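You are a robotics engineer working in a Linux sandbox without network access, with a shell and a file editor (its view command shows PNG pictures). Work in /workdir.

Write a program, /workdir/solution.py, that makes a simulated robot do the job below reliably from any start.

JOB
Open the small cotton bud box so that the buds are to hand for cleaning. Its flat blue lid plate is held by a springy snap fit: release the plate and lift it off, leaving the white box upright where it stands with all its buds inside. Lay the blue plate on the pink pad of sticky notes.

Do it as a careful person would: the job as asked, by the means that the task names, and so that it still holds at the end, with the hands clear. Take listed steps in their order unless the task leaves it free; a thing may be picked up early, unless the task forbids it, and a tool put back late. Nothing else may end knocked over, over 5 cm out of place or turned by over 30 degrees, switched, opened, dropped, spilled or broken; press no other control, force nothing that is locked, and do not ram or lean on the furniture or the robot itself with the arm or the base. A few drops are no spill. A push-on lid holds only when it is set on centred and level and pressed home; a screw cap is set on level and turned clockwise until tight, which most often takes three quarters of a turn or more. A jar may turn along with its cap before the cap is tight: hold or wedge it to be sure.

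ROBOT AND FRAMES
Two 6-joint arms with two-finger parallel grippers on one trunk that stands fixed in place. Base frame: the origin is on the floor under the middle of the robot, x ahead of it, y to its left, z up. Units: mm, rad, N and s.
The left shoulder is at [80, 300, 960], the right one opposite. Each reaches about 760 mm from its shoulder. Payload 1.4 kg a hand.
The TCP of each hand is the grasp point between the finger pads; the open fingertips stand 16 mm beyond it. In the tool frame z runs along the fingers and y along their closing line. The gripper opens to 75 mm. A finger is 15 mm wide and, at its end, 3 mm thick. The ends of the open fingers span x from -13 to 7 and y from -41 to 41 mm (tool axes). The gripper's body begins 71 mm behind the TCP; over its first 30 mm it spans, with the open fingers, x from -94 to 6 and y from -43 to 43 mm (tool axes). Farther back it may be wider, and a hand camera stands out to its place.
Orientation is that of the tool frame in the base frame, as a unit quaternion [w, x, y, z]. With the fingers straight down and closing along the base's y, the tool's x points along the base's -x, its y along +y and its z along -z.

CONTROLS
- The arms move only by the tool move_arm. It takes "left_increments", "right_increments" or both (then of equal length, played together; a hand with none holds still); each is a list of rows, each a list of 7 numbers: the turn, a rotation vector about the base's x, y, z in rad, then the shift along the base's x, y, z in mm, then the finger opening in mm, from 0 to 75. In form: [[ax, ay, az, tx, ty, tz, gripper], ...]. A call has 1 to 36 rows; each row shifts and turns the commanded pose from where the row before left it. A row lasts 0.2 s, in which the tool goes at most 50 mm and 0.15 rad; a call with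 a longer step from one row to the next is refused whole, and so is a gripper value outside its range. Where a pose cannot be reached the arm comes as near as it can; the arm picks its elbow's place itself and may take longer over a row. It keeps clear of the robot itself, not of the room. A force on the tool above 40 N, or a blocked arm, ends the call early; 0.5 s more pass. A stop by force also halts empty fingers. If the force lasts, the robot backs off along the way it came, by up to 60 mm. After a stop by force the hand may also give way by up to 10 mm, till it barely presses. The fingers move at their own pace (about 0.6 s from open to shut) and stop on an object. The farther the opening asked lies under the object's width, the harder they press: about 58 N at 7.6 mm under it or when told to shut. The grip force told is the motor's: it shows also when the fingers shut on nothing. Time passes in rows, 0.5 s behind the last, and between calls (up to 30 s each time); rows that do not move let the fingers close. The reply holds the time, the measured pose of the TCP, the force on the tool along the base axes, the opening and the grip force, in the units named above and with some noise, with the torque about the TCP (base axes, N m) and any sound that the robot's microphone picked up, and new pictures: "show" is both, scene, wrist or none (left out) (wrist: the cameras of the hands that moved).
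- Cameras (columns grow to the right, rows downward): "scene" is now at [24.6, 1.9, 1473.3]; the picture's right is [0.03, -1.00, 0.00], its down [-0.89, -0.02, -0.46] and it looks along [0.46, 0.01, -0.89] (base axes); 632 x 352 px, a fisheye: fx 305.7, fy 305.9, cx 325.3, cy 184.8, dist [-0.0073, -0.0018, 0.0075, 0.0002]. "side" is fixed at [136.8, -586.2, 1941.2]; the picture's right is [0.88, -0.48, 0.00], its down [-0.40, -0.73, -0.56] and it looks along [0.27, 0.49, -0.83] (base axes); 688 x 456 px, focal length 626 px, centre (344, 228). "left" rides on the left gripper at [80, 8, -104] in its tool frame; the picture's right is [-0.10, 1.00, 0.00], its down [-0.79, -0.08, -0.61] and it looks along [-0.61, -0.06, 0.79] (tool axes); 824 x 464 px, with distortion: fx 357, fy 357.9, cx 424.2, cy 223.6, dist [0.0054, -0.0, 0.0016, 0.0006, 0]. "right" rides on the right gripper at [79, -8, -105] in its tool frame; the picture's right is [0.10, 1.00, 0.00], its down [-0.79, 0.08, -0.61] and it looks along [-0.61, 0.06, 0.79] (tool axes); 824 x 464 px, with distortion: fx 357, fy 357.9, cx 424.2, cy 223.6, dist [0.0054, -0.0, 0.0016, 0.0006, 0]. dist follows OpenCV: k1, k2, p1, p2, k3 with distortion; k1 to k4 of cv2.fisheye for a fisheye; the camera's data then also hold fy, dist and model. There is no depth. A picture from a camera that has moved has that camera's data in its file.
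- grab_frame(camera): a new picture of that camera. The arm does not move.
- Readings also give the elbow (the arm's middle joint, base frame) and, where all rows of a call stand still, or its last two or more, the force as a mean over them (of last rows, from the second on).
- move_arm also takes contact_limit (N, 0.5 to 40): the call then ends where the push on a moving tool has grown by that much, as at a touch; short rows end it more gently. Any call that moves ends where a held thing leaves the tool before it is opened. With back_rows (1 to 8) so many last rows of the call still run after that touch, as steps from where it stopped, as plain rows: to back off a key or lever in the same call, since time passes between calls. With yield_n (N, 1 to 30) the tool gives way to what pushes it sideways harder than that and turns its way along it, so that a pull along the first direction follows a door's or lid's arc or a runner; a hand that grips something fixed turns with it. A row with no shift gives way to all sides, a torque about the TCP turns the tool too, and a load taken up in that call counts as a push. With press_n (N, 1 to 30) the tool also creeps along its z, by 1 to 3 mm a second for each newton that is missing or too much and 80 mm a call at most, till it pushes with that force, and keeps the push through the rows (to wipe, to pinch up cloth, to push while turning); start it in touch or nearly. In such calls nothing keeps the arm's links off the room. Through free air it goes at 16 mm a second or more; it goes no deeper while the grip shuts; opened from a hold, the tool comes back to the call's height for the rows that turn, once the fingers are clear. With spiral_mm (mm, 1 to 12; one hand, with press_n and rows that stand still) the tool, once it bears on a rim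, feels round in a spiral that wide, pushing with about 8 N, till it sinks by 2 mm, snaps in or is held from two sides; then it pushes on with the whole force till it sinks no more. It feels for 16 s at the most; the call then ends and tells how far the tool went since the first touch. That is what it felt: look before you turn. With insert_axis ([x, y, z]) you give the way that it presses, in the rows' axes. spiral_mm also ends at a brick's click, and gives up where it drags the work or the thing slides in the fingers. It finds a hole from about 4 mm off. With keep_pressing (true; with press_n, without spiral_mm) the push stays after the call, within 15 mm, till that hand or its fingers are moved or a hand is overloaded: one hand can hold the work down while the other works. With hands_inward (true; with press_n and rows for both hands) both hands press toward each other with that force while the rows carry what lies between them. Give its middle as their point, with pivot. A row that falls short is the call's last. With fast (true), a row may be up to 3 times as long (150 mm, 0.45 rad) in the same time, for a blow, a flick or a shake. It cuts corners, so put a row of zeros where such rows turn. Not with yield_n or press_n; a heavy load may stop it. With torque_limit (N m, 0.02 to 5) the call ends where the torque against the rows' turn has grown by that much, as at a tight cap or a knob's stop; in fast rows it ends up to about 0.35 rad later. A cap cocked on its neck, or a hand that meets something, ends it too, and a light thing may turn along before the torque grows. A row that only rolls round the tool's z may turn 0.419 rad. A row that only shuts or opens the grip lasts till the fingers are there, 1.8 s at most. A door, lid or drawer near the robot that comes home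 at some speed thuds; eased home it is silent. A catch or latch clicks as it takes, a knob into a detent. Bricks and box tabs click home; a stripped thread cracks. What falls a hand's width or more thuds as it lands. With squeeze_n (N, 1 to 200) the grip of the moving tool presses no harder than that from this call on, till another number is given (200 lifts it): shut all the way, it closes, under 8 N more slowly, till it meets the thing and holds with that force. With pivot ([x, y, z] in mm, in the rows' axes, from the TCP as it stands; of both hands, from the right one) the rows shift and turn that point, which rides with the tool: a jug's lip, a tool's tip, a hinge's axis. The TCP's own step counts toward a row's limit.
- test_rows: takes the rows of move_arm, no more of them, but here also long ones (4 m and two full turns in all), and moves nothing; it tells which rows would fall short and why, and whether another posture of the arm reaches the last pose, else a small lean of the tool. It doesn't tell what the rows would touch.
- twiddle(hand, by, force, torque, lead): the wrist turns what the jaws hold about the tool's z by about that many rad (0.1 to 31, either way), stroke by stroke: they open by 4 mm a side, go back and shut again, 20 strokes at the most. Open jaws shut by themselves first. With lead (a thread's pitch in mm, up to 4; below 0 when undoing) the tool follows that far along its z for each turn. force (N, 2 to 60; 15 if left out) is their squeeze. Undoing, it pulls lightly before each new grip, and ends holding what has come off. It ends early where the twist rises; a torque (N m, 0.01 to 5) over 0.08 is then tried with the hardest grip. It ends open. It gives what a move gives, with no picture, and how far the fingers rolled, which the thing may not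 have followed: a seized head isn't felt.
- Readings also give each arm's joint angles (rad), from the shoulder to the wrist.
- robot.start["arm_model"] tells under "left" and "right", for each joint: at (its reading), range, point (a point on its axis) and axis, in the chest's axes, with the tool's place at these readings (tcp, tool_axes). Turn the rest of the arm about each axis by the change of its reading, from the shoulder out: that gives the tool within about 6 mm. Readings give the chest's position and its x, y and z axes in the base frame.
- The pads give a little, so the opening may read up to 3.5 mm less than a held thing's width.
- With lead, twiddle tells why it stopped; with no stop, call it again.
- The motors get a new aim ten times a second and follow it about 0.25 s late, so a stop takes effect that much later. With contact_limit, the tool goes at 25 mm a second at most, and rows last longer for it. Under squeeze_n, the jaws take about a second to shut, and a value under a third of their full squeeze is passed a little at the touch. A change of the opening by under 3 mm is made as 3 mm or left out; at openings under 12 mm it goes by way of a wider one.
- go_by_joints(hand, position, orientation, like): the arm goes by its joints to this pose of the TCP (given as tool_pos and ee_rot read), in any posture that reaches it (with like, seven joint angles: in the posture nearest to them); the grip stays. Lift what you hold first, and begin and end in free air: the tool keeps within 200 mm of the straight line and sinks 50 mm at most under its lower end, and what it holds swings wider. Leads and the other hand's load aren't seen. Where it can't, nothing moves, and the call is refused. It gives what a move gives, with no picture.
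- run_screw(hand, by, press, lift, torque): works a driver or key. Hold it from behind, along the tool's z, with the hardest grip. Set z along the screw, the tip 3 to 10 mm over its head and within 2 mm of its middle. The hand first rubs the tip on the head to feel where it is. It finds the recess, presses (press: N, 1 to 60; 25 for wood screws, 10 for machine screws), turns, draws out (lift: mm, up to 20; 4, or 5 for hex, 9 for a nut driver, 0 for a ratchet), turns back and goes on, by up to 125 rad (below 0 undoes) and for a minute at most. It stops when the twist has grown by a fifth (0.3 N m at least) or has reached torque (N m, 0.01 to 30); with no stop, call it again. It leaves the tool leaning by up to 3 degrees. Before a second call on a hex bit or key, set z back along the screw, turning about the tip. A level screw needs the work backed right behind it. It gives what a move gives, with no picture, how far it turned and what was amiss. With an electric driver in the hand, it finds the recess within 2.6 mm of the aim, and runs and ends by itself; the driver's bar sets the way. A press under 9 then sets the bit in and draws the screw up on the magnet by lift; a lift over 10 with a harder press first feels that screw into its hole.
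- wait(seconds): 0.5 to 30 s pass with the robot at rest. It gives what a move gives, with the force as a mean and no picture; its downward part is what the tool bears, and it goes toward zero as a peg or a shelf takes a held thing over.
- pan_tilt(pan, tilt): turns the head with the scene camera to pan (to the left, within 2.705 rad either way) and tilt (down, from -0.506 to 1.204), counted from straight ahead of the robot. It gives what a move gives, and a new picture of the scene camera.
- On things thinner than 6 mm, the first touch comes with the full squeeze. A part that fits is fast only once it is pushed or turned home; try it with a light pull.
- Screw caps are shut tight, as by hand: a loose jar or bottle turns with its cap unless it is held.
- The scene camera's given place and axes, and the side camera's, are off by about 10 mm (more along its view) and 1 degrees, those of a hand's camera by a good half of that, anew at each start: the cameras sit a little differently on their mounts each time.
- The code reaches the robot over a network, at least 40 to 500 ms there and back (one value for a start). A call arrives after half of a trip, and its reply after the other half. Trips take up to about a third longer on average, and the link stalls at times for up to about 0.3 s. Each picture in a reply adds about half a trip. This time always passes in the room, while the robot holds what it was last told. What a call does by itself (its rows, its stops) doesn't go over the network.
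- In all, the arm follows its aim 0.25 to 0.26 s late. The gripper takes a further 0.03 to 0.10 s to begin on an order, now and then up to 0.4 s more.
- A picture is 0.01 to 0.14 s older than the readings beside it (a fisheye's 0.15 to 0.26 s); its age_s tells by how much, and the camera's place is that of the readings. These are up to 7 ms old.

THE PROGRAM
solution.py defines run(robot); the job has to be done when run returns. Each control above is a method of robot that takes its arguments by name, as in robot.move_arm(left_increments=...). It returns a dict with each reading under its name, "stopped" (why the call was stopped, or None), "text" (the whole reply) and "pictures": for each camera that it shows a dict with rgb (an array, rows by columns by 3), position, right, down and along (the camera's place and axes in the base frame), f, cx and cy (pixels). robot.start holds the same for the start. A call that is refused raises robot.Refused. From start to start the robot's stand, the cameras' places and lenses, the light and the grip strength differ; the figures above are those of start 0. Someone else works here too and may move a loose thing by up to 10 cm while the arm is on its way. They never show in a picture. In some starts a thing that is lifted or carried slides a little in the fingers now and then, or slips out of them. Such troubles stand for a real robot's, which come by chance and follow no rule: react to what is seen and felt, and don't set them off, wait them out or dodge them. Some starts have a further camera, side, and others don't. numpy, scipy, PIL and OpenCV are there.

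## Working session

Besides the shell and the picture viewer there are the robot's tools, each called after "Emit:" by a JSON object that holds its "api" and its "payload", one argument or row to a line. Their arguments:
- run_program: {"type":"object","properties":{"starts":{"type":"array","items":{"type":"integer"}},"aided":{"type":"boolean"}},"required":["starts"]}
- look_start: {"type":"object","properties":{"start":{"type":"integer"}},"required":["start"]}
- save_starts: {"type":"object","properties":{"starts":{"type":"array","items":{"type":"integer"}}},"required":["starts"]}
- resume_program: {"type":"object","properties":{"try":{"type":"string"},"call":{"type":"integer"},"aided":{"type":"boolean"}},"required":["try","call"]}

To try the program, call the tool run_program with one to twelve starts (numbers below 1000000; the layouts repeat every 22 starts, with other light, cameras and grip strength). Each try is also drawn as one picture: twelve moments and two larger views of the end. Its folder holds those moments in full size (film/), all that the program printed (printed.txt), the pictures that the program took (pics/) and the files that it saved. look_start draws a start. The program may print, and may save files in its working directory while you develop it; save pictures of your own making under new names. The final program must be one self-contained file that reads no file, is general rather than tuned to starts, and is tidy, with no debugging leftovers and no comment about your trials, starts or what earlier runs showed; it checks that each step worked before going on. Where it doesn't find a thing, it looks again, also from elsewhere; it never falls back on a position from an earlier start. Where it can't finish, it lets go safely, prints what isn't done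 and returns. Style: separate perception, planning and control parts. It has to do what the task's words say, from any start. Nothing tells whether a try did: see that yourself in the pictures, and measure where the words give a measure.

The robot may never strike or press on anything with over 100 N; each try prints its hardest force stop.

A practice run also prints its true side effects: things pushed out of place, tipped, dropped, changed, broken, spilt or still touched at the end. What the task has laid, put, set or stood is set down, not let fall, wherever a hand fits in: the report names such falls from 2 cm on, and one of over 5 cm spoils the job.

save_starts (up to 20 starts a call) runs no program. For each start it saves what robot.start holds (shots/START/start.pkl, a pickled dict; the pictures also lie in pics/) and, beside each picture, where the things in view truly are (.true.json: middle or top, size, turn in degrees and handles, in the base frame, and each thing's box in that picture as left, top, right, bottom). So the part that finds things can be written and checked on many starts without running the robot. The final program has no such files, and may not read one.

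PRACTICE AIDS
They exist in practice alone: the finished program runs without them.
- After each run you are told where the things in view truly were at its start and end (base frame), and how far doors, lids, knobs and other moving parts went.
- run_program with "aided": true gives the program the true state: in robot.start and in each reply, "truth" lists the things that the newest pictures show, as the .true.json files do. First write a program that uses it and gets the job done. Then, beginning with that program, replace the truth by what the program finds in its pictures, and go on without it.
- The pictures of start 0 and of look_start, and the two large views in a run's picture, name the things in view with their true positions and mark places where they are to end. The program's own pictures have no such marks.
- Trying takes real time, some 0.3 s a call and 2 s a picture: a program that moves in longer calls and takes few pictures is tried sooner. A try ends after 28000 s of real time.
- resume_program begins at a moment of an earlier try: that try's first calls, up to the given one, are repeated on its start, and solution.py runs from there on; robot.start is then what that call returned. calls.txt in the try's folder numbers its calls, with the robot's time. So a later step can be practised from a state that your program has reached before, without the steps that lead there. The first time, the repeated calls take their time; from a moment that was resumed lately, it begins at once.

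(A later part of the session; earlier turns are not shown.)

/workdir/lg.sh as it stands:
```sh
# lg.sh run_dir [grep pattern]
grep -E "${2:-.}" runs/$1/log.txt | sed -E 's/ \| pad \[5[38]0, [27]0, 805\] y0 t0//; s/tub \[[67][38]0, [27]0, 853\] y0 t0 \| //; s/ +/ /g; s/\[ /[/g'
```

Emit:
{"api": "run_program", "payload": {
  "starts": [3,5,6,7,8,10],
  "aided": true
}}

```text
start 3: the program ran to its end; ended at 135 s after 92 calls; force stops 0; side effects: none; picture: runs/033_start3/film.png
truly, at the start (base frame, mm): cotton bud box middle [680.0, 70.0, 921.0], turned 0.0 degrees; black USB plug middle [543.0, 243.0, 804.0], turned -59.0 degrees; black USB lead middle [568.0, 411.0, 802.0]; sticky notes middle [530.0, 70.0, 805.0], turned 0.0 degrees; second white USB plug middle [644.0, 489.0, 804.0], turned -23.0 degrees; inspection lamp switch middle [530.0, 590.0, 822.0], turned to 0.0 degrees (shut 0.0, open 14.0); white USB lead middle [524.0, 605.0, 809.0]; toner tub lid middle [680.0, 70.0, 907.0], turned 0.0 degrees; cotton bud box lid middle [680.0, 70.0, 932.0], turned 0.0 degrees; beige toner tub middle [680.0, 70.0, 853.0], turned 0.0 degrees; inspection lamp middle [600.0, 623.0, 955.0], turned 20.0 degrees; second black USB plug middle [786.0, 334.0, 804.0], turned -42.0 degrees; dark grey laptop middle [564.0, 280.0, 521.0], turned -90.0 degrees; black laptop lid middle [568.0, 242.0, 510.0], turned to -0.0 degrees (shut 0.0, open 135.0); black laptop middle [568.0, 242.0, 497.0], turned -91.0 degrees
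truly, at the end (base frame, mm): cotton bud box middle [681.0, 75.0, 921.0], turned 2.0 degrees; cotton bud middle [681.0, 98.0, 916.0], turned 3.0 degrees; cotton bud middle [681.0, 89.0, 916.0], turned 2.0 degrees; cotton bud middle [680.0, 80.0, 916.0], turned 1.0 degrees; cotton bud middle [682.0, 71.0, 916.0], turned 3.0 degrees; cotton bud middle [681.0, 62.0, 916.0], turned 2.0 degrees; toner tub lid middle [680.0, 70.0, 907.0], turned 0.0 degrees; cotton bud middle [681.0, 53.0, 916.0], turned 1.0 degrees; black USB plug middle [543.0, 243.0, 804.0], turned -59.0 degrees; cotton bud box lid middle [533.0, 74.0, 812.0], turned 0.0 degrees; beige toner tub middle [680.0, 70.0, 853.0], turned 0.0 degrees; sticky notes middle [530.0, 70.0, 805.0], turned 0.0 degrees; black USB lead middle [568.0, 411.0, 802.0]; second black USB plug middle [786.0, 334.0, 804.0], turned -42.0 degrees; pen pot middle [860.0, 250.0, 849.0], turned 0.0 degrees; second white USB plug middle [644.0, 489.0, 804.0], turned -23.0 degrees
truly, parts that move: inspection lamp switch turns from 0 (shut) to 14 (open) degrees: 0 at the start, 0 to 0 on the way, 0 at the end; black laptop lid turns from 0 (shut) to 135 (open) degrees: -0 at the start, -0 to -0 on the way, -0 at the end
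Done: the box is open and its plate lies on the pad.

start 5: the program ran to its end; ended at 141 s after 101 calls; force stops 0; side effects: none; picture: runs/033_start5/film.png
truly, at the start (base frame, mm): cotton bud box middle [680.0, 20.0, 921.0], turned 0.0 degrees; black USB plug middle [543.0, 193.0, 804.0], turned -59.0 degrees; black USB lead middle [568.0, 361.0, 802.0]; inspection lamp switch middle [530.0, 540.0, 822.0], turned to 0.0 degrees (shut 0.0, open 14.0); second white USB plug middle [644.0, 439.0, 804.0], turned -23.0 degrees; white USB lead middle [524.0, 555.0, 809.0]; sticky notes middle [530.0, 20.0, 805.0], turned 0.0 degrees; inspection lamp middle [600.0, 573.0, 955.0], turned 20.0 degrees; second black USB plug middle [786.0, 284.0, 804.0], turned -42.0 degrees; toner tub lid middle [680.0, 20.0, 907.0], turned 0.0 degrees; cotton bud box lid middle [680.0, 20.0, 932.0], turned 0.0 degrees; beige toner tub middle [680.0, 20.0, 853.0], turned 0.0 degrees; dark grey laptop middle [564.0, 230.0, 521.0], turned -90.0 degrees; black laptop lid middle [568.0, 192.0, 510.0], turned to -0.0 degrees (shut 0.0, open 135.0); black laptop middle [568.0, 192.0, 497.0], turned -91.0 degrees
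truly, at the end (base frame, mm): cotton bud box middle [685.0, 21.0, 921.0], turned 3.0 degrees; black USB plug middle [543.0, 193.0, 804.0], turned -59.0 degrees; cotton bud middle [685.0, 34.0, 916.0], turned 2.0 degrees; cotton bud middle [684.0, 24.0, 916.0], turned 1.0 degrees; toner tub lid middle [680.0, 20.0, 907.0], turned 0.0 degrees; cotton bud middle [687.0, 16.0, 916.0], turned 4.0 degrees; cotton bud middle [686.0, 7.0, 916.0], turned 2.0 degrees; black USB lead middle [568.0, 361.0, 802.0]; cotton bud middle [686.0, -3.0, 916.0], turned 3.0 degrees; cotton bud box lid middle [533.0, 19.0, 812.0], turned 0.0 degrees; beige toner tub middle [680.0, 20.0, 853.0], turned 0.0 degrees; sticky notes middle [530.0, 20.0, 805.0], turned 0.0 degrees; second white USB plug middle [644.0, 439.0, 804.0], turned -23.0 degrees; second black USB plug middle [786.0, 284.0, 804.0], turned -42.0 degrees; inspection lamp middle [600.0, 573.0, 955.0], turned 20.0 degrees; pen pot middle [860.0, 200.0, 849.0], turned 0.0 degrees
truly, parts that move: inspection lamp switch turns from 0 (shut) to 14 (open) degrees: 0 at the start, 0 to 0 on the way, 0 at the end; black laptop lid turns from 0 (shut) to 135 (open) degrees: -0 at the start, -0 to -0 on the way, -0 at the end
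Done: the box is open and its plate lies on the pad.

start 6: the program ran to its end; ended at 157 s after 133 calls; force stops 0; side effects: none; picture: runs/033_start6/film.png
truly, at the start (base frame, mm): cotton bud box middle [680.0, 70.0, 921.0], turned 0.0 degrees; black USB plug middle [543.0, 243.0, 804.0], turned -59.0 degrees; black USB lead middle [568.0, 411.0, 802.0]; sticky notes middle [530.0, 70.0, 805.0], turned 0.0 degrees; second white USB plug middle [644.0, 489.0, 804.0], turned -23.0 degrees; inspection lamp switch middle [530.0, 590.0, 822.0], turned to 0.0 degrees (shut 0.0, open 14.0); white USB lead middle [524.0, 605.0, 809.0]; inspection lamp middle [600.0, 623.0, 955.0], turned 20.0 degrees; toner tub lid middle [680.0, 70.0, 907.0], turned 0.0 degrees; cotton bud box lid middle [680.0, 70.0, 932.0], turned 0.0 degrees; beige toner tub middle [680.0, 70.0, 853.0], turned 0.0 degrees; second black USB plug middle [786.0, 334.0, 804.0], turned -42.0 degrees; dark grey laptop middle [564.0, 280.0, 521.0], turned -90.0 degrees; black laptop lid middle [568.0, 242.0, 510.0], turned to -0.0 degrees (shut 0.0, open 135.0); black laptop middle [568.0, 242.0, 497.0], turned -91.0 degrees
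truly, at the end (base frame, mm): cotton bud box middle [682.0, 69.0, 921.0], turned 1.0 degrees; toner tub lid middle [680.0, 69.0, 907.0], turned 0.0 degrees; black USB plug middle [543.0, 243.0, 804.0], turned -59.0 degrees; beige toner tub middle [680.0, 69.0, 853.0], turned 0.0 degrees; sticky notes middle [530.0, 70.0, 805.0], turned 0.0 degrees; black USB lead middle [568.0, 411.0, 802.0]; second black USB plug middle [786.0, 334.0, 804.0], turned -42.0 degrees; pen pot middle [860.0, 250.0, 849.0], turned 0.0 degrees; second white USB plug middle [644.0, 489.0, 804.0], turned -23.0 degrees; inspection lamp middle [600.0, 623.0, 955.0], turned 20.0 degrees; inspection lamp switch middle [530.0, 590.0, 822.0], turned to 0.0 degrees (shut 0.0, open 14.0)
truly, parts that move: inspection lamp switch turns from 0 (shut) to 14 (open) degrees: 0 at the start, 0 to 0 on the way, 0 at the end; black laptop lid turns from 0 (shut) to 135 (open) degrees: -0 at the start, -0 to -0 on the way, -0 at the end
Setback: the left arm was stopped (stopped in row 9 (left hand): the held thing left the tool; the commanded pose is now the measured one).
Setback: the head's camera does not find the blue plate.
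Setback: the head's camera does not find the blue plate.
Setback: the head's camera does not find the blue plate.
Not done: the plate is off, but not on the pad.

start 7: the program ran to its end; ended at 124 s after 96 calls; force stops 0; side effects: none; picture: runs/033_start7/film.png
truly, at the start (base frame, mm): cotton bud box middle [730.0, 20.0, 921.0], turned 0.0 degrees; black USB plug middle [593.0, 193.0, 804.0], turned -59.0 degrees; black USB lead middle [618.0, 361.0, 802.0]; inspection lamp switch middle [580.0, 540.0, 822.0], turned to 0.0 degrees (shut 0.0, open 14.0); white USB lead middle [574.0, 555.0, 809.0]; second white USB plug middle [694.0, 439.0, 804.0], turned -23.0 degrees; sticky notes middle [580.0, 20.0, 805.0], turned 0.0 degrees; inspection lamp middle [650.0, 573.0, 955.0], turned 20.0 degrees; dark grey laptop lid middle [715.0, 229.0, 627.0], turned to 92.0 degrees (shut 0.0, open 135.0); dark grey laptop middle [614.0, 230.0, 521.0], turned -90.0 degrees; toner tub lid middle [730.0, 20.0, 907.0], turned 0.0 degrees; beige toner tub middle [730.0, 20.0, 853.0], turned 0.0 degrees; cotton bud box lid middle [730.0, 20.0, 932.0], turned 0.0 degrees; second black USB plug middle [836.0, 284.0, 804.0], turned -42.0 degrees; black laptop lid middle [618.0, 192.0, 510.0], turned to -0.0 degrees (shut 0.0, open 135.0)
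truly, at the end (base frame, mm): cotton bud box middle [730.0, 20.0, 921.0], turned 0.0 degrees; black USB plug middle [593.0, 193.0, 804.0], turned -59.0 degrees; cotton bud middle [730.0, 33.0, 916.0], turned 0.0 degrees; cotton bud middle [729.0, 24.0, 916.0], turned -1.0 degrees; black USB lead middle [618.0, 361.0, 802.0]; cotton bud middle [731.0, 16.0, 916.0], turned 1.0 degrees; toner tub lid middle [730.0, 20.0, 907.0], turned 0.0 degrees; cotton bud middle [730.0, 7.0, 916.0], turned 0.0 degrees; cotton bud middle [729.0, -3.0, 916.0], turned -1.0 degrees; cotton bud box lid middle [582.0, 20.0, 812.0], turned 1.0 degrees; sticky notes middle [585.0, 21.0, 805.0], turned -4.0 degrees; beige toner tub middle [730.0, 20.0, 853.0], turned 0.0 degrees; second white USB plug middle [694.0, 439.0, 804.0], turned -23.0 degrees; inspection lamp middle [650.0, 573.0, 955.0], turned 20.0 degrees; second black USB plug middle [836.0, 284.0, 804.0], turned -42.0 degrees; white USB lead middle [574.0, 555.0, 809.0]
truly, parts that move: inspection lamp switch turns from 0 (shut) to 14 (open) degrees: 0 at the start, 0 to 0 on the way, 0 at the end; dark grey laptop lid turns from 0 (shut) to 135 (open) degrees: 92 at the start, 92 to 92 on the way, 92 at the end; black laptop lid turns from 0 (shut) to 135 (open) degrees: -0 at the start, -0 to -0 on the way, -0 at the end
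Done: the box is open and its plate lies on the pad.

start 8: the program ran to its end; ended at 181 s after 110 calls; force stops 0; side effects: none; picture: runs/033_start8/film.png
truly, at the start (base frame, mm): cotton bud box middle [680.0, 20.0, 921.0], turned 0.0 degrees; black USB plug middle [543.0, 193.0, 804.0], turned -59.0 degrees; black USB lead middle [568.0, 361.0, 802.0]; inspection lamp switch middle [530.0, 540.0, 822.0], turned to 0.0 degrees (shut 0.0, open 14.0); second white USB plug middle [644.0, 439.0, 804.0], turned -23.0 degrees; white USB lead middle [524.0, 555.0, 809.0]; sticky notes middle [530.0, 20.0, 805.0], turned 0.0 degrees; inspection lamp middle [600.0, 573.0, 955.0], turned 20.0 degrees; second black USB plug middle [786.0, 284.0, 804.0], turned -42.0 degrees; toner tub lid middle [680.0, 20.0, 907.0], turned 0.0 degrees; cotton bud box lid middle [680.0, 20.0, 932.0], turned 0.0 degrees; beige toner tub middle [680.0, 20.0, 853.0], turned 0.0 degrees; dark grey laptop middle [564.0, 230.0, 521.0], turned -90.0 degrees; black laptop lid middle [568.0, 192.0, 510.0], turned to -0.0 degrees (shut 0.0, open 135.0); black laptop middle [568.0, 192.0, 497.0], turned -91.0 degrees
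truly, at the end (base frame, mm): cotton bud box middle [679.0, 20.0, 921.0], turned 2.0 degrees; cotton bud middle [683.0, 44.0, 916.0], turned 0.0 degrees; black USB plug middle [543.0, 193.0, 804.0], turned -59.0 degrees; cotton bud middle [683.0, 35.0, 916.0], turned -1.0 degrees; cotton bud middle [680.0, 25.0, 916.0], turned -2.0 degrees; cotton bud middle [682.0, 16.0, 916.0], turned 2.0 degrees; toner tub lid middle [680.0, 20.0, 907.0], turned 0.0 degrees; cotton bud middle [680.0, 7.0, 916.0], turned 1.0 degrees; cotton bud middle [680.0, -2.0, 916.0], turned 0.0 degrees; black USB lead middle [568.0, 361.0, 802.0]; cotton bud box lid middle [527.0, 20.0, 812.0], turned 1.0 degrees; beige toner tub middle [680.0, 20.0, 853.0], turned 0.0 degrees; sticky notes middle [530.0, 21.0, 805.0], turned -1.0 degrees; second white USB plug middle [644.0, 439.0, 804.0], turned -23.0 degrees; second black USB plug middle [786.0, 284.0, 804.0], turned -42.0 degrees; inspection lamp middle [600.0, 573.0, 955.0], turned 20.0 degrees
truly, parts that move: inspection lamp switch turns from 0 (shut) to 14 (open) degrees: 0 at the start, 0 to 0 on the way, 0 at the end; black laptop lid turns from 0 (shut) to 135 (open) degrees: -0 at the start, -0 to -0 on the way, -0 at the end
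Setback: the left arm was stopped (stopped in row 7 (left hand): the held thing left the tool; the commanded pose is now the measured one).
Done: the box is open and its plate lies on the pad.

start 10: the program ran to its end; ended at 130 s after 95 calls; force stops 0; side effects: none; picture: runs/033_start10/film.png
truly, at the start (base frame, mm): cotton bud box middle [730.0, 20.0, 921.0], turned 0.0 degrees; black USB plug middle [593.0, 193.0, 804.0], turned -59.0 degrees; black USB lead middle [618.0, 361.0, 802.0]; inspection lamp switch middle [580.0, 540.0, 822.0], turned to 0.0 degrees (shut 0.0, open 14.0); white USB lead middle [574.0, 555.0, 809.0]; second white USB plug middle [694.0, 439.0, 804.0], turned -23.0 degrees; sticky notes middle [580.0, 20.0, 805.0], turned 0.0 degrees; inspection lamp middle [650.0, 573.0, 955.0], turned 20.0 degrees; dark grey laptop lid middle [715.0, 229.0, 627.0], turned to 92.0 degrees (shut 0.0, open 135.0); dark grey laptop middle [614.0, 230.0, 521.0], turned -90.0 degrees; toner tub lid middle [730.0, 20.0, 907.0], turned 0.0 degrees; beige toner tub middle [730.0, 20.0, 853.0], turned 0.0 degrees; cotton bud box lid middle [730.0, 20.0, 932.0], turned 0.0 degrees; second black USB plug middle [836.0, 284.0, 804.0], turned -42.0 degrees; black laptop lid middle [618.0, 192.0, 510.0], turned to -0.0 degrees (shut 0.0, open 135.0)
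truly, at the end (base frame, mm): cotton bud box middle [730.0, 19.0, 921.0], turned 0.0 degrees; black USB plug middle [593.0, 193.0, 804.0], turned -59.0 degrees; black USB lead middle [618.0, 361.0, 802.0]; toner tub lid middle [730.0, 20.0, 907.0], turned 0.0 degrees; cotton bud box lid middle [587.0, 20.0, 812.0], turned 0.0 degrees; sticky notes middle [580.0, 20.0, 805.0], turned 0.0 degrees; beige toner tub middle [730.0, 20.0, 853.0], turned 0.0 degrees; inspection lamp middle [650.0, 573.0, 955.0], turned 20.0 degrees; second black USB plug middle [836.0, 284.0, 804.0], turned -42.0 degrees; white USB lead middle [574.0, 555.0, 809.0]; pen pot middle [910.0, 200.0, 849.0], turned 0.0 degrees
truly, parts that move: inspection lamp switch turns from 0 (shut) to 14 (open) degrees: 0 at the start, 0 to 0 on the way, 0 at the end; dark grey laptop lid turns from 0 (shut) to 135 (open) degrees: 92 at the start, 92 to 92 on the way, 92 at the end; black laptop lid turns from 0 (shut) to 135 (open) degrees: -0 at the start, -0 to -0 on the way, -0 at the end
Done: the box is open and its plate lies on the pad.
```

```bash
cd /workdir && for s in 6 8; do echo START $s; sh lg.sh 033_start$s | sed -n '/== release/,$p' | cut -c1-170 | head -42; done
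```

```text
START 6
== release #63 t80 tub [681, 69, 853] y0 t0 | box [682, 70, 921] y0 t0 | lid [677, 71, 934] y0 t3
 edge #66 t82 moved [-4.8 3.3 4.9] roll -2.2 tip [-62.1 -3. 15.9] [16.2 1.4 4.2]
 edge #69 t86 moved [0.1 0.9 -0.9] roll -2.3 tip [-42.2 -1.6 7.1] [15.6 0.1 -0. ]
 edge #72 t90 moved [0.1 -0.2 0.2] roll -2.3 tip [-43.7 0.8 2.3] [15.8 -0.1 -0.2]
 slide [13.7 -0.7 -9.8] -> [658.2 73.3 929.4]
 grip left 58.0 -> 67.4 g13.8 #74 t94 tip [660. 72.4 931.5] 
 edge #76 t96 moved [0.5 -1.2 0.4] roll -2.9 tip [-27.3 0.2 -4. ] [15.2 -0.1 0.3]
 underside True 0.20
== withdraw #80 t105 
 heard: thud
 !! take_from_box: the left arm was stopped (stopped in row 9 (left hand): the held thing left the tool; the commanded pose is now the measured one)
== withdraw #81 t108 
 grip left 75.0 -> 75.0 g0.0 #82 t109 tip [534.5 78.2 960.4] 
== withdraw #85 t114 
 spot blue plate None
 spot blue plate None
 spot blue plate None
 spot blue plate None
 spot blue plate None
== withdraw #100 t128 
 grip left 75.0 -> 75.0 g0.0 #101 t128 tip [573.5 226.4 1068.1] 
== withdraw #101 t128 
 spot blue plate None
 spot blue plate None
 spot blue plate None
 spot blue plate None
 spot blue plate None
== withdraw #116 t142 
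 grip left 75.0 -> 75.0 g0.0 #117 t142 tip [573.8 226.6 1068.9] 
== withdraw #117 t142 
 spot blue plate None
 spot blue plate None
 spot blue plate None
 spot blue plate None
 spot blue plate None
== withdraw #132 t156 
 grip left 75.0 -> 75.0 g0.1 #133 t157 tip [574.1 226.6 1069.3] 
== withdraw #133 t157 
START 8
== release #53 t84 box [681, 20, 921] y1 t0 | lid [682, 20, 938] y0 t11
 edge #56 t86 moved [1.6 2.4 6.9] roll -9.9 tip [-68. -8.1 15.3] [15.8 3.4 11.7]
 edge #59 t92 moved [-0.4 1.5 -1.1] roll -9.9 tip [-40.5 -1. 5.7] [15.5 -0.1 -0.2]
 slide [10.5 -2.6 -13. ] -> [660.4 21.3 927.7]
 grip left 58.0 -> 68.0 g10.6 #61 t98 tip [662. 21.4 929.4] 
 edge #63 t100 moved [2.7 -1.5 0.3] roll -8.2 tip [-31.2 -0.3 -7.1] [15.4 -0.6 -1.5]
 underside True 0.12
== withdraw #67 t111 
 !! take_from_box: the left arm was stopped (stopped in row 7 (left hand): the held thing left the tool; the commanded pose is now the measured one)
== withdraw #68 t114 
 grip left 75.0 -> 75.0 g0.1 #69 t115 tip [562.3 25. 957.6] 
== withdraw #72 t123 
 spot blue plate [572.7 20.7 800.5] [0. 0. 0.1]
== withdraw #75 t126 
 grip left 75.0 -> 75.0 g0.0 #76 t128 tip [572.6 229.3 1064.9] 
 locate blue plate #78 t131 [559.2 25.5 810.4] [-0.1 0.9 -0.5] moved [-13.5 4.8 9.9] tip [-72.7 -6.8 66. ]
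 locate blue plate #80 t133 [558.5 25. 810.7] [-0.1 0.9 -0.6] moved [-0.7 -0.5 0.3] tip [-81. -0.9 79. ]
 locate blue plate #82 t136 [560.8 28.6 810.3] [-0. 0.7 -0.4] moved [2.3 3.6 -0.4] tip [-57.6 -4.2 39.5]
 locate blue plate #85 t141 [561.3 28.5 810.5] [-0. 0.7 -0.4] moved [0.4 -0.1 0.2] tip [-40.7 0.7 11.8]
 slide [10.5 -0.1 -18.4] -> [533.8 27.7 806.2]
 grip left 58.0 -> 67.2 g15.5 #87 t147 tip [535.1 27.1 806.6] 
== take_from_desk #88 t149 box [679, 20, 921] y2 t0 | lid [556, 25, 850] y2 t1 | pad [531, 19, 805] y0 t0
 locate pink pad #91 t152 [533. 17.8 807.2] [-0.2 0.4 -1.9] moved [-7.4 3.9 -0.9] tip [-74.4 -6.1 80.7]
 -> [533.5 18.1 807.7] skew left [0. -1.7 -0. ]
 locate pink pad #93 t154 [535. 20.2 807.9] [-0.1 0. -1.6] moved [1.5 2.2 0.2] tip [-81.1 -3.9 79.5]
 -> [535.1 20.2 807.9] skew left [0.1 -1.7 -0. ]
== find_pad #93 t154 box [679, 20, 921] y2 t0 | lid [475, 15, 891] y1 t4 | pad [531, 19, 805] y0 t0
 padfront True 0.29 0.29 0.30 0.32 0.27 0.10 0.08 0.07 0.05 0.04
 grip left 58.0 -> 67.6 g7.3 #98 t162 tip [504.2 19.6 812.8] 
 grip left 75.0 -> 75.0 g0.0 #100 t165 tip [504.8 21.1 808. ] 
== lay #101 t168 box [679, 20, 921] y2 t0 | lid [527, 20, 812] y1 t0 | pad [530, 21, 805] y-1 t0
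 locate blue plate #104 t170 [530.7 19.2 811.4] [-0.1 0.2 -1.5] moved [-4.3 -1.1 -1.1] tip [-76.8 3. 74.5]
 padfront True -0.21 0.34 0.21 0.05 0.07 0.06 0.08 0.06 0.05 0.03
== check #105 t170 box [679, 20, 921] y2 t0 | lid [527, 20, 812] y1 t0 | pad [530, 21, 805] y-1 t0
== withdraw #106 t170 
 grip left 75.0 -> 75.0 g0.0 #107 t173 tip [454.4 24.1 886.5] 
== withdraw #110 t181 
```

View /workdir/runs/033_start6/film.png

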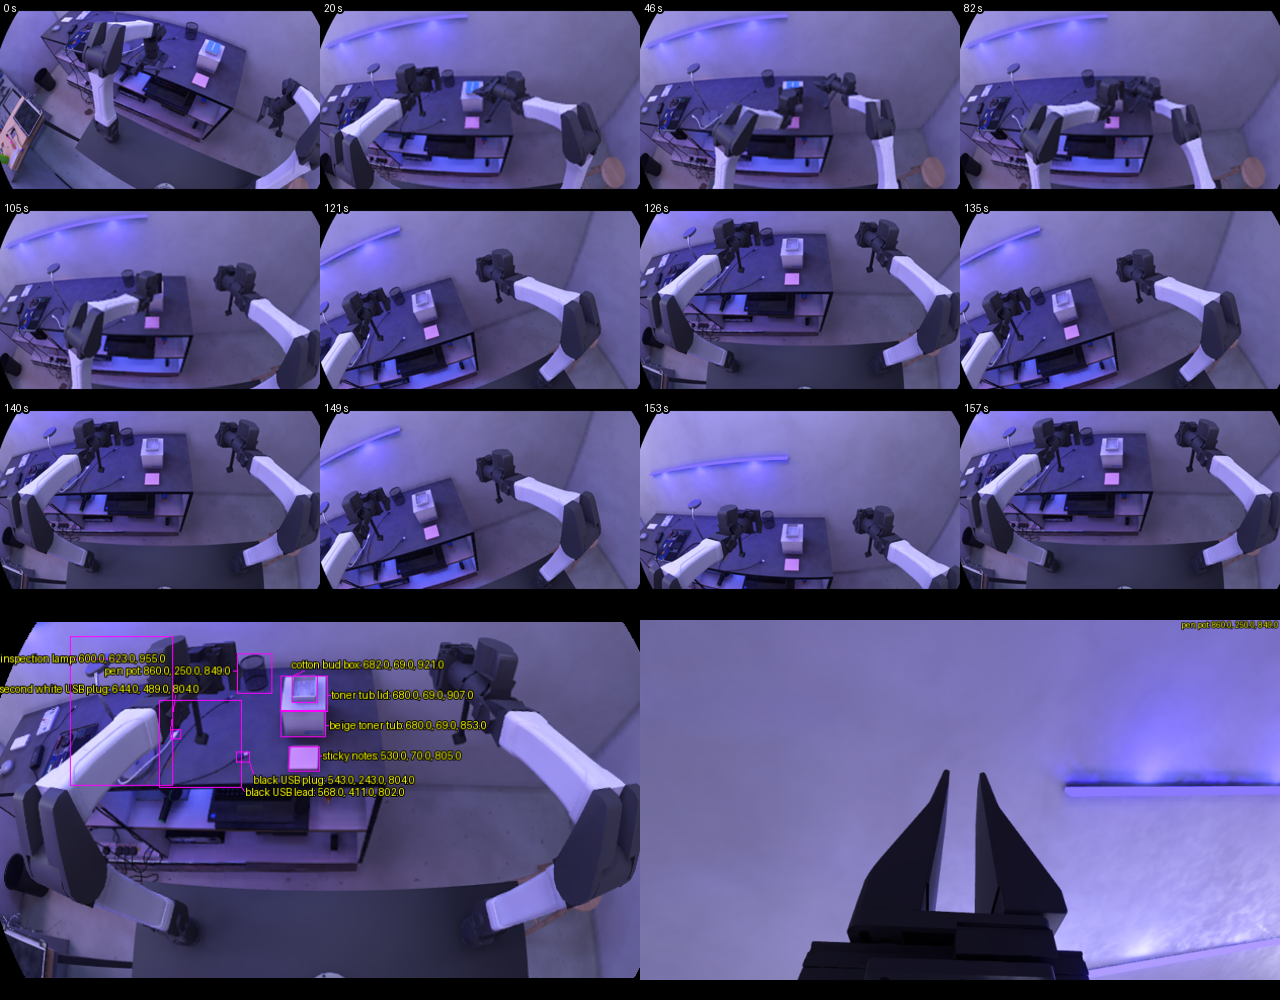

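```bash
cd /workdir && ls runs/033_start6/pics | tail -4; cat crop.py; python - <<'E'
import cv2,glob,numpy as np
f=sorted(glob.glob('runs/033_start6/pics/*scene.png'))[-1]
i=cv2.imread(f); i=(255*(i/255.)**0.7).astype(np.uint8)
cv2.imwrite('m0.png',cv2.resize(i[20:300,180:460],None,fx=3.5,fy=3.5,interpolation=cv2.INTER_CUBIC))
E
```

```text
147_scene.json
147_scene.png
149_scene.json
149_scene.png
import sys,cv2,numpy as np
# crop.py out x0 y0 x1 y1 scale cols files (hand pictures are turned upright first)
out=sys.argv[1]; x0,y0,x1,y1=map(int,sys.argv[2:6]); s=float(sys.argv[6]); cols=int(sys.argv[7]); ims=[]
for f in sys.argv[8:]:
    i=cv2.imread(f)
    if 'left' in f or 'right' in f: i=i[::-1,::-1]
    i=cv2.resize(i[y0:y1,x0:x1],None,fx=s,fy=s,interpolation=cv2.INTER_CUBIC); i=(255*(i/255.)**0.7).astype(np.uint8)
    cv2.putText(i,f.split('/')[-1],(5,15),0,0.5,(0,255,255),1); ims.append(i)
while len(ims)%cols: ims.append(np.zeros_like(ims[0]))
cv2.imwrite(out,np.vstack([np.hstack(ims[r:r+cols]) for r in range(0,len(ims),cols)]))
```

View /workdir/m0.png

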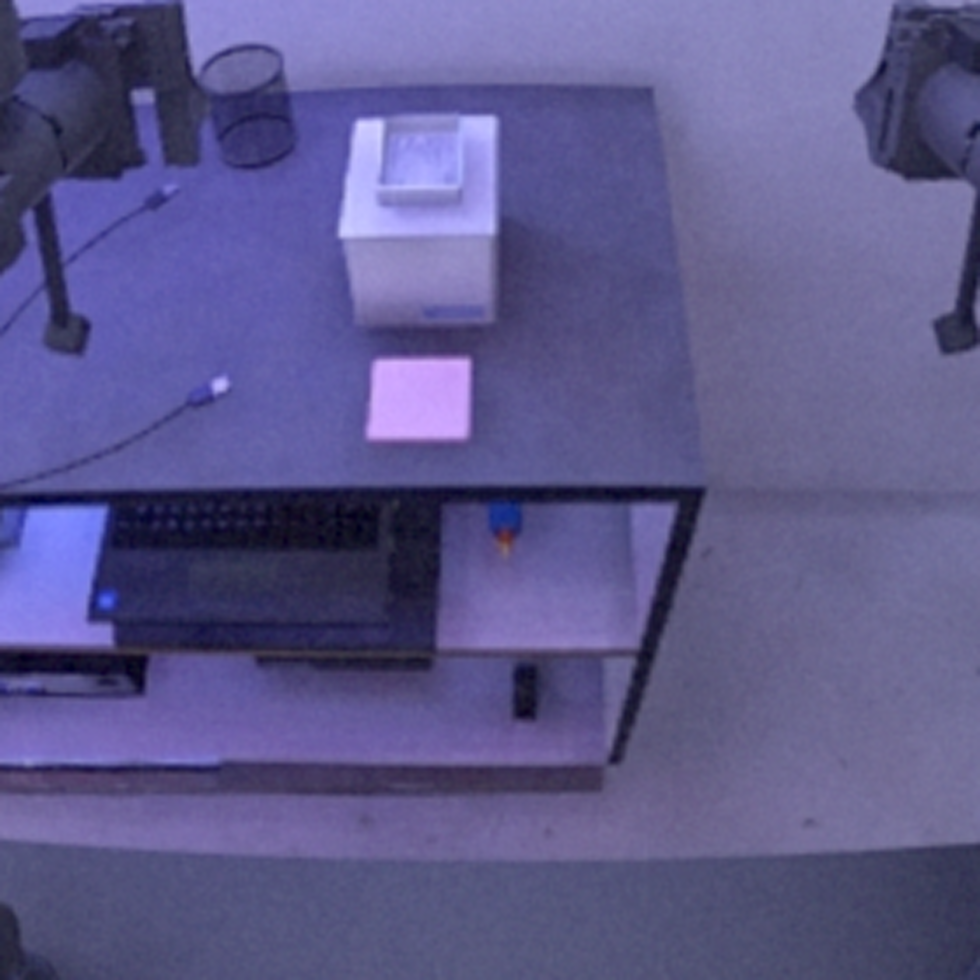

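```bash
cd /workdir && sed -n 73,84p runs/033_start6/calls.txt; ls runs/033_start6/pics | head -8; cat > solution.py <<'E'
import numpy as np
def run(robot):
    def tr(r):
        t=r.get('truth') or []
        if isinstance(t,dict): t=t.get('things',[])
        return [(x['centre'],x.get('yaw'),x.get('tilt')) for x in t if x['name'] in('cotton bud box lid',)]
    print(robot.start['left_tool_pos'],robot.start['left_grip_width'],robot.start['left_grip_force'])
    for k in range(7):
        r=robot.move_arm(left_increments=[[0,0.014,0,-14,0,0,58]]*2 if k<5 else [[0,0,0,0,0,0,58]]*2,show='both')
        print(r['time_s'],r['left_tool_pos'],r['left_grip_width'],r['left_grip_force'],r['stopped'],[l for l in r['text'].splitlines() if 'heard' in l],tr(r))
E
```

```text
73 92.1 s move_arm
74 94.1 s move_arm
75 96.1 s move_arm
76 96.2 s grab_frame
77 97.8 s move_arm
78 99.8 s move_arm
79 101.2 s move_arm
80 105.1 s move_arm
81 107.9 s move_arm
82 108.8 s move_arm
83 110.9 s move_arm
84 112.0 s move_arm
000_left.json
000_left.png
000_right.json
000_right.png
000_scene.json
000_scene.png
000_side.json
000_side.png
```

Emit:
{"api": "resume_program", "payload": {
  "try": "033_start6",
  "call": 80,
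  "aided": true
}}

```text
start 6: the program ran to its end; ended at 113 s after 7 calls; force stops 0; side effects: none; picture: runs/034_start6/film.png
truly, at the start (base frame, mm): cotton bud box middle [680.0, 70.0, 921.0], turned 0.0 degrees; black USB plug middle [543.0, 243.0, 804.0], turned -59.0 degrees; black USB lead middle [568.0, 411.0, 802.0]; sticky notes middle [530.0, 70.0, 805.0], turned 0.0 degrees; second white USB plug middle [644.0, 489.0, 804.0], turned -23.0 degrees; inspection lamp switch middle [530.0, 590.0, 822.0], turned to 0.0 degrees (shut 0.0, open 14.0); white USB lead middle [524.0, 605.0, 809.0]; inspection lamp middle [600.0, 623.0, 955.0], turned 20.0 degrees; toner tub lid middle [680.0, 70.0, 907.0], turned 0.0 degrees; cotton bud box lid middle [680.0, 70.0, 932.0], turned 0.0 degrees; beige toner tub middle [680.0, 70.0, 853.0], turned 0.0 degrees; second black USB plug middle [786.0, 334.0, 804.0], turned -42.0 degrees; dark grey laptop middle [564.0, 280.0, 521.0], turned -90.0 degrees; black laptop lid middle [568.0, 242.0, 510.0], turned to -0.0 degrees (shut 0.0, open 135.0); black laptop middle [568.0, 242.0, 497.0], turned -91.0 degrees
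truly, at the end (base frame, mm): cotton bud box middle [682.0, 69.0, 921.0], turned 1.0 degrees; toner tub lid middle [680.0, 69.0, 907.0], turned 0.0 degrees; sticky notes middle [530.0, 70.0, 805.0], turned 0.0 degrees; cotton bud box lid middle [530.0, 117.0, 811.0], turned 105.0 degrees; beige toner tub middle [680.0, 69.0, 853.0], turned 0.0 degrees; black USB lead middle [568.0, 411.0, 802.0]; pen pot middle [860.0, 250.0, 849.0], turned 0.0 degrees; second black USB plug middle [786.0, 334.0, 804.0], turned -42.0 degrees
truly, parts that move: inspection lamp switch turns from 0 (shut) to 14 (open) degrees: 0 at the start, 0 to 0 on the way, 0 at the end; black laptop lid turns from 0 (shut) to 135 (open) degrees: -0 at the start, -0 to -0 on the way, -0 at the end
[642.3, 73.9, 971.6] 67.4 13.7
106.1 [616.8, 72.3, 979.7] 67.4 14.0 None [] [([651.0, 71.0, 972.0], 0.0, 3)]
107.2 [589.8, 72.4, 979.8] 67.4 13.8 None [] [([623.0, 71.0, 969.0], 0.0, 9)]
109.1 [561.1, 73.2, 981.6] 58.8 0.1 stopped in row 2 (left hand): the held thing left the tool; the commanded pose is now the measured one [] [([529.0, 111.0, 812.0], 110.0, 171)]
110.1 [559.8, 74.0, 978.5] 58.8 0.0 stopped in row 1 (left hand): the held thing left the tool; the commanded pose is now the measured one [] [([530.0, 113.0, 811.0], 109.0, 171)]
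111.2 [535.3, 71.4, 979.4] 58.8 0.0 None [] [([530.0, 115.0, 811.0], 108.0, 171)]
112.3 [535.3, 71.4, 979.3] 58.8 0.0 None [] [([530.0, 116.0, 811.0], 106.0, 171)]
113.3 [535.2, 71.4, 979.3] 58.8 0.1 None [] [([530.0, 117.0, 811.0], 105.0, 171)]
```

```bash
cd /workdir && cat > solution.py <<'E'
import numpy as np
def run(robot):
    def tr(r):
        t=r.get('truth') or []
        if isinstance(t,dict): t=t.get('things',[])
        return [(x['centre'],x.get('yaw'),x.get('tilt')) for x in t if x['name'] in('cotton bud box lid',)]
    def rep(r): print(r['time_s'],r['left_tool_pos'],r['left_grip_width'],r['left_grip_force'],(r['stopped'] or '')[:20],[l for l in r['text'].splitlines() if 'heard' in l],tr(r))
    rep(robot.move_arm(left_increments=[[0,0,0,0,0,0,52]]*3,squeeze_n=45,show='both'))
    for k in range(11):
        rep(robot.move_arm(left_increments=[[0,0.014,0,-14,0,0,52]],show='both'))
E
```

```text
(no output)
```

Emit:
{"api": "resume_program", "payload": {
  "try": "033_start6",
  "call": 80,
  "aided": true
}}

```text
start 6: the program ran to its end; ended at 116 s after 12 calls; force stops 0; side effects: cotton bud box/cap is still touched; picture: runs/035_start6/film.png
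truly, at the start (base frame, mm): cotton bud box middle [680.0, 70.0, 921.0], turned 0.0 degrees; black USB plug middle [543.0, 243.0, 804.0], turned -59.0 degrees; black USB lead middle [568.0, 411.0, 802.0]; sticky notes middle [530.0, 70.0, 805.0], turned 0.0 degrees; second white USB plug middle [644.0, 489.0, 804.0], turned -23.0 degrees; inspection lamp switch middle [530.0, 590.0, 822.0], turned to 0.0 degrees (shut 0.0, open 14.0); white USB lead middle [524.0, 605.0, 809.0]; inspection lamp middle [600.0, 623.0, 955.0], turned 20.0 degrees; toner tub lid middle [680.0, 70.0, 907.0], turned 0.0 degrees; cotton bud box lid middle [680.0, 70.0, 932.0], turned 0.0 degrees; beige toner tub middle [680.0, 70.0, 853.0], turned 0.0 degrees; second black USB plug middle [786.0, 334.0, 804.0], turned -42.0 degrees; dark grey laptop middle [564.0, 280.0, 521.0], turned -90.0 degrees; black laptop lid middle [568.0, 242.0, 510.0], turned to -0.0 degrees (shut 0.0, open 135.0); black laptop middle [568.0, 242.0, 497.0], turned -91.0 degrees
truly, at the end (base frame, mm): cotton bud box middle [682.0, 69.0, 921.0], turned 1.0 degrees; cotton bud box lid middle [525.0, 70.0, 971.0], turned -1.0 degrees; sticky notes middle [530.0, 70.0, 805.0], turned 0.0 degrees; toner tub lid middle [680.0, 69.0, 907.0], turned 0.0 degrees; beige toner tub middle [680.0, 69.0, 853.0], turned 0.0 degrees; black USB plug middle [543.0, 243.0, 804.0], turned -59.0 degrees; black USB lead middle [568.0, 411.0, 802.0]; second black USB plug middle [786.0, 334.0, 804.0], turned -42.0 degrees; pen pot middle [860.0, 250.0, 849.0], turned 0.0 degrees
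truly, parts that move: inspection lamp switch turns from 0 (shut) to 14 (open) degrees: 0 at the start, 0 to 0 on the way, 0 at the end; black laptop lid turns from 0 (shut) to 135 (open) degrees: -0 at the start, -0 to -0 on the way, -0 at the end
106.3 [642.3, 73.9, 971.7] 67.0 43.5  [] [([676.0, 73.0, 965.0], 0.0, 3)]
107.2 [630.8, 73.8, 979.0] 67.0 43.4  [] [([665.0, 73.0, 972.0], 0.0, 2)]
108.0 [617.7, 74.1, 979.0] 67.0 43.5  [] [([652.0, 73.0, 971.0], 0.0, 3)]
108.9 [603.2, 73.2, 979.5] 67.0 43.5  [] [([637.0, 72.0, 972.0], 0.0, 4)]
109.8 [588.6, 73.1, 977.9] 67.0 43.4  [] [([622.0, 72.0, 970.0], 0.0, 5)]
110.9 [574.2, 74.0, 978.3] 67.0 43.1  [] [([608.0, 73.0, 970.0], 0.0, 6)]
111.8 [561.0, 73.9, 980.8] 68.0 0.5  [] [([595.0, 73.0, 970.0], 0.0, 8)]
112.7 [547.1, 73.0, 982.2] 67.0 43.1  [] [([581.0, 71.0, 972.0], -2.0, 9)]
113.5 [532.6, 72.9, 981.9] 67.0 43.5  [] [([566.0, 71.0, 971.0], -1.0, 9)]
114.4 [518.4, 74.3, 981.3] 67.0 43.7  [] [([552.0, 73.0, 970.0], -1.0, 10)]
115.3 [504.9, 73.2, 982.3] 67.0 43.7  [] [([539.0, 71.0, 971.0], -2.0, 11)]
116.2 [491.6, 72.6, 983.3] 67.0 43.4  [] [([525.0, 70.0, 971.0], -1.0, 11)]
```

```bash
cd /workdir && sed -n 60,69p runs/033_start8/calls.txt | tr '\n' ';'; cat > solution.py <<'E'
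import numpy as np
def run(robot):
    def tr(r):
        t=r.get('truth') or []
        if isinstance(t,dict): t=t.get('things',[])
        return [(x['centre'],x.get('yaw'),x.get('tilt')) for x in t if x['name'] in('cotton bud box lid',)]
    def rep(r): print(r['time_s'],r['left_tool_pos'],r['left_grip_width'],r['left_grip_force'],(r['stopped'] or '')[:20],[l for l in r['text'].splitlines() if 'heard' in l],tr(r))
    rep(robot.move_arm(left_increments=[[0,0,0,0,0,0,52]]*3,squeeze_n=45,show='both'))
    rep(robot.move_arm(left_increments=[[0,0.014,0,-14,0,0,52]]*10,show='both'))
    for k in range(3):
        rep(robot.move_arm(left_increments=[[0,0.03,0,0,5,-8,52]]*5,show='both'))
        rep(robot.move_arm(left_increments=[[0,-0.03,0,0,-5,8,52]]*5,show='both'))
E
```

```text
60 95.0 s move_arm;61 97.5 s move_arm;62 99.8 s move_arm;63 100.2 s grab_frame;64 102.9 s move_arm;65 105.3 s move_arm;66 107.0 s move_arm;67 111.1 s move_arm;68 114.1 s move_arm;69 115.4 s move_arm;
```

Emit:
{"api": "resume_program", "payload": {
  "try": "033_start6",
  "call": 80,
  "aided": true
}}

```text
start 6: the program ran to its end; ended at 119 s after 8 calls; force stops 0; side effects: cotton bud box/cap is still touched; picture: runs/036_start6/film.png
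truly, at the start (base frame, mm): cotton bud box middle [680.0, 70.0, 921.0], turned 0.0 degrees; black USB plug middle [543.0, 243.0, 804.0], turned -59.0 degrees; black USB lead middle [568.0, 411.0, 802.0]; sticky notes middle [530.0, 70.0, 805.0], turned 0.0 degrees; second white USB plug middle [644.0, 489.0, 804.0], turned -23.0 degrees; inspection lamp switch middle [530.0, 590.0, 822.0], turned to 0.0 degrees (shut 0.0, open 14.0); white USB lead middle [524.0, 605.0, 809.0]; inspection lamp middle [600.0, 623.0, 955.0], turned 20.0 degrees; toner tub lid middle [680.0, 70.0, 907.0], turned 0.0 degrees; cotton bud box lid middle [680.0, 70.0, 932.0], turned 0.0 degrees; beige toner tub middle [680.0, 70.0, 853.0], turned 0.0 degrees; second black USB plug middle [786.0, 334.0, 804.0], turned -42.0 degrees; dark grey laptop middle [564.0, 280.0, 521.0], turned -90.0 degrees; black laptop lid middle [568.0, 242.0, 510.0], turned to -0.0 degrees (shut 0.0, open 135.0); black laptop middle [568.0, 242.0, 497.0], turned -91.0 degrees
truly, at the end (base frame, mm): cotton bud box middle [682.0, 69.0, 921.0], turned 1.0 degrees; cotton bud box lid middle [534.0, 73.0, 962.0], turned 0.0 degrees; sticky notes middle [530.0, 70.0, 805.0], turned 0.0 degrees; toner tub lid middle [680.0, 69.0, 907.0], turned 0.0 degrees; beige toner tub middle [680.0, 69.0, 853.0], turned 0.0 degrees; black USB plug middle [543.0, 243.0, 804.0], turned -59.0 degrees; black USB lead middle [568.0, 411.0, 802.0]; second black USB plug middle [786.0, 334.0, 804.0], turned -42.0 degrees; pen pot middle [860.0, 250.0, 849.0], turned 0.0 degrees
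truly, parts that move: inspection lamp switch turns from 0 (shut) to 14 (open) degrees: 0 at the start, 0 to 0 on the way, 0 at the end; black laptop lid turns from 0 (shut) to 135 (open) degrees: -0 at the start, -0 to -0 on the way, -0 at the end
106.3 [642.3, 73.9, 971.7] 67.0 43.5  [] [([676.0, 73.0, 965.0], 0.0, 3)]
109.0 [504.3, 73.1, 981.3] 67.0 43.5  [] [([537.0, 72.0, 969.0], 0.0, 12)]
110.6 [502.7, 96.5, 949.8] 67.0 43.7  [] [([533.0, 93.0, 933.0], 0.0, 20)]
112.3 [501.3, 74.8, 974.7] 67.0 43.7  [] [([534.0, 74.0, 961.0], 0.0, 13)]
114.0 [502.2, 97.2, 948.7] 67.0 43.5  [] [([532.0, 94.0, 932.0], 0.0, 20)]
115.7 [500.7, 74.2, 971.8] 67.0 43.4  [] [([533.0, 73.0, 958.0], 0.0, 14)]
117.6 [503.5, 96.8, 950.9] 67.0 43.2  [] [([534.0, 94.0, 934.0], 0.0, 19)]
119.3 [501.7, 73.7, 975.6] 67.0 42.8  [] [([534.0, 73.0, 962.0], 0.0, 13)]
```

Emit:
{"api": "resume_program", "payload": {
  "try": "033_start8",
  "call": 67,
  "aided": true
}}

```text
start 8: the program ran to its end; ended at 131 s after 8 calls; force stops 0; side effects: none; picture: runs/037_start8/film.png
truly, at the start (base frame, mm): cotton bud box middle [680.0, 20.0, 921.0], turned 0.0 degrees; black USB plug middle [543.0, 193.0, 804.0], turned -59.0 degrees; black USB lead middle [568.0, 361.0, 802.0]; inspection lamp switch middle [530.0, 540.0, 822.0], turned to 0.0 degrees (shut 0.0, open 14.0); second white USB plug middle [644.0, 439.0, 804.0], turned -23.0 degrees; white USB lead middle [524.0, 555.0, 809.0]; sticky notes middle [530.0, 20.0, 805.0], turned 0.0 degrees; inspection lamp middle [600.0, 573.0, 955.0], turned 20.0 degrees; second black USB plug middle [786.0, 284.0, 804.0], turned -42.0 degrees; toner tub lid middle [680.0, 20.0, 907.0], turned 0.0 degrees; cotton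 bud box lid middle [680.0, 20.0, 932.0], turned 0.0 degrees; beige toner tub middle [680.0, 20.0, 853.0], turned 0.0 degrees; dark grey laptop middle [564.0, 230.0, 521.0], turned -90.0 degrees; black laptop lid middle [568.0, 192.0, 510.0], turned to -0.0 degrees (shut 0.0, open 135.0); black laptop middle [568.0, 192.0, 497.0], turned -91.0 degrees
truly, at the end (base frame, mm): cotton bud box middle [679.0, 20.0, 921.0], turned 2.0 degrees; toner tub lid middle [680.0, 20.0, 907.0], turned 0.0 degrees; cotton bud box lid middle [515.0, 14.0, 812.0], turned -171.0 degrees; sticky notes middle [530.0, 20.0, 805.0], turned 0.0 degrees; beige toner tub middle [680.0, 20.0, 853.0], turned 0.0 degrees; black USB plug middle [543.0, 193.0, 804.0], turned -59.0 degrees; pen pot middle [860.0, 200.0, 849.0], turned 0.0 degrees; black USB lead middle [568.0, 361.0, 802.0]; second black USB plug middle [786.0, 284.0, 804.0], turned -42.0 degrees
truly, parts that move: inspection lamp switch turns from 0 (shut) to 14 (open) degrees: 0 at the start, 0 to 0 on the way, 0 at the end; black laptop lid turns from 0 (shut) to 135 (open) degrees: -0 at the start, -0 to -0 on the way, -0 at the end
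113.0 [645.0, 22.9, 971.2] 67.4 41.4  [] [([682.0, 22.0, 970.0], 1.0, 0)]
115.9 [558.8, 20.3, 960.3] 52.0 0.0 stopped in row 7 (le [] [([515.0, 14.0, 812.0], -171.0, 180)]
118.2 [558.8, 44.4, 929.4] 52.0 0.1  [] [([515.0, 14.0, 812.0], -171.0, 180)]
120.6 [558.1, 23.3, 947.9] 52.0 0.1  [] [([515.0, 14.0, 812.0], -171.0, 180)]
123.1 [559.1, 42.6, 930.7] 52.0 0.1  [] [([515.0, 14.0, 812.0], -171.0, 180)]
125.5 [558.8, 21.3, 952.0] 52.0 0.0  [] [([515.0, 14.0, 812.0], -171.0, 180)]
127.9 [557.7, 45.1, 926.8] 52.0 0.0  [] [([515.0, 14.0, 812.0], -171.0, 180)]
130.3 [557.2, 21.5, 952.5] 52.0 0.0  [] [([515.0, 14.0, 812.0], -171.0, 180)]
```

```bash
cd /workdir && cat > solution.py <<'E'
import numpy as np
def run(robot):
    def tr(r):
        t=r.get('truth') or []
        if isinstance(t,dict): t=t.get('things',[])
        return [(x['centre'],x.get('yaw'),x.get('tilt')) for x in t if x['name'] in('cotton bud box lid',)]
    def rep(r): print(r['time_s'],r['left_tool_pos'],r['left_grip_width'],r['left_grip_force'],(r['stopped'] or '')[:20],[l for l in r['text'].splitlines() if 'heard' in l],tr(r))
    rep(robot.move_arm(left_increments=[[0,0,0,0,0,0,50]]*3,squeeze_n=200,show='both'))
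    rep(robot.move_arm(left_increments=[[0,0,0,-14,0,0,50]]*4,show='both'))
    for k in range(9):
        rep(robot.move_arm(left_increments=[[0,0,0,-6,0,0,50]],show='wrist'))
    rep(robot.move_arm(left_increments=[[0,0,0,0,0,0,50]],show='both'))
E
```

```text
(no output)
```

Emit:
{"api": "resume_program", "payload": {
  "try": "033_start8",
  "call": 67,
  "aided": true
}}

```text
start 8: the program ran to its end; ended at 130 s after 12 calls; force stops 0; side effects: none; picture: runs/038_start8/film.png
truly, at the start (base frame, mm): cotton bud box middle [680.0, 20.0, 921.0], turned 0.0 degrees; black USB plug middle [543.0, 193.0, 804.0], turned -59.0 degrees; black USB lead middle [568.0, 361.0, 802.0]; inspection lamp switch middle [530.0, 540.0, 822.0], turned to 0.0 degrees (shut 0.0, open 14.0); second white USB plug middle [644.0, 439.0, 804.0], turned -23.0 degrees; white USB lead middle [524.0, 555.0, 809.0]; sticky notes middle [530.0, 20.0, 805.0], turned 0.0 degrees; inspection lamp middle [600.0, 573.0, 955.0], turned 20.0 degrees; second black USB plug middle [786.0, 284.0, 804.0], turned -42.0 degrees; toner tub lid middle [680.0, 20.0, 907.0], turned 0.0 degrees; cotton bud box lid middle [680.0, 20.0, 932.0], turned 0.0 degrees; beige toner tub middle [680.0, 20.0, 853.0], turned 0.0 degrees; dark grey laptop middle [564.0, 230.0, 521.0], turned -90.0 degrees; black laptop lid middle [568.0, 192.0, 510.0], turned to -0.0 degrees (shut 0.0, open 135.0); black laptop middle [568.0, 192.0, 497.0], turned -91.0 degrees
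truly, at the end (base frame, mm): cotton bud box middle [679.0, 20.0, 921.0], turned 2.0 degrees; sticky notes middle [530.0, 20.0, 805.0], turned 0.0 degrees; cotton bud box lid middle [540.0, 65.0, 811.0], turned 15.0 degrees; cotton bud middle [680.0, 7.0, 916.0], turned 1.0 degrees; cotton bud middle [680.0, -2.0, 916.0], turned 0.0 degrees; toner tub lid middle [680.0, 20.0, 907.0], turned 0.0 degrees; beige toner tub middle [680.0, 20.0, 853.0], turned 0.0 degrees; black USB plug middle [543.0, 193.0, 804.0], turned -59.0 degrees; black USB lead middle [568.0, 361.0, 802.0]; pen pot middle [860.0, 200.0, 849.0], turned 0.0 degrees
truly, parts that move: inspection lamp switch turns from 0 (shut) to 14 (open) degrees: 0 at the start, 0 to 0 on the way, 0 at the end; black laptop lid turns from 0 (shut) to 135 (open) degrees: -0 at the start, -0 to -0 on the way, -0 at the end
113.0 [644.6, 23.0, 970.7] 67.2 52.8  [] [([682.0, 22.0, 970.0], 1.0, 1)]
115.8 [589.4, 23.0, 956.4] 50.4 0.1 stopped in row 4 (le [] [([540.0, 65.0, 811.0], 15.0, 13)]
117.4 [583.9, 23.3, 948.9] 50.4 0.1  [] [([540.0, 65.0, 811.0], 15.0, 13)]
118.6 [577.3, 23.0, 949.1] 50.4 0.1  [] [([540.0, 65.0, 811.0], 15.0, 13)]
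119.9 [572.3, 23.5, 948.6] 50.4 0.0  [] [([540.0, 65.0, 811.0], 15.0, 13)]
121.4 [566.1, 23.9, 949.2] 50.4 0.1  [] [([540.0, 65.0, 811.0], 15.0, 13)]
122.7 [559.7, 22.4, 948.3] 50.4 0.1  [] [([540.0, 65.0, 811.0], 15.0, 13)]
124.0 [553.8, 22.6, 948.9] 50.4 0.1  [] [([540.0, 65.0, 811.0], 15.0, 13)]
125.3 [547.4, 22.1, 948.4] 50.4 0.0  [] [([540.0, 65.0, 811.0], 15.0, 13)]
126.6 [540.9, 21.2, 949.1] 50.4 0.1  [] [([540.0, 65.0, 811.0], 15.0, 13)]
127.9 [536.2, 22.7, 949.2] 50.4 0.1  [] [([540.0, 65.0, 811.0], 15.0, 13)]
129.2 [536.2, 22.7, 949.0] 50.4 0.1  [] [([540.0, 65.0, 811.0], 15.0, 13)]
```

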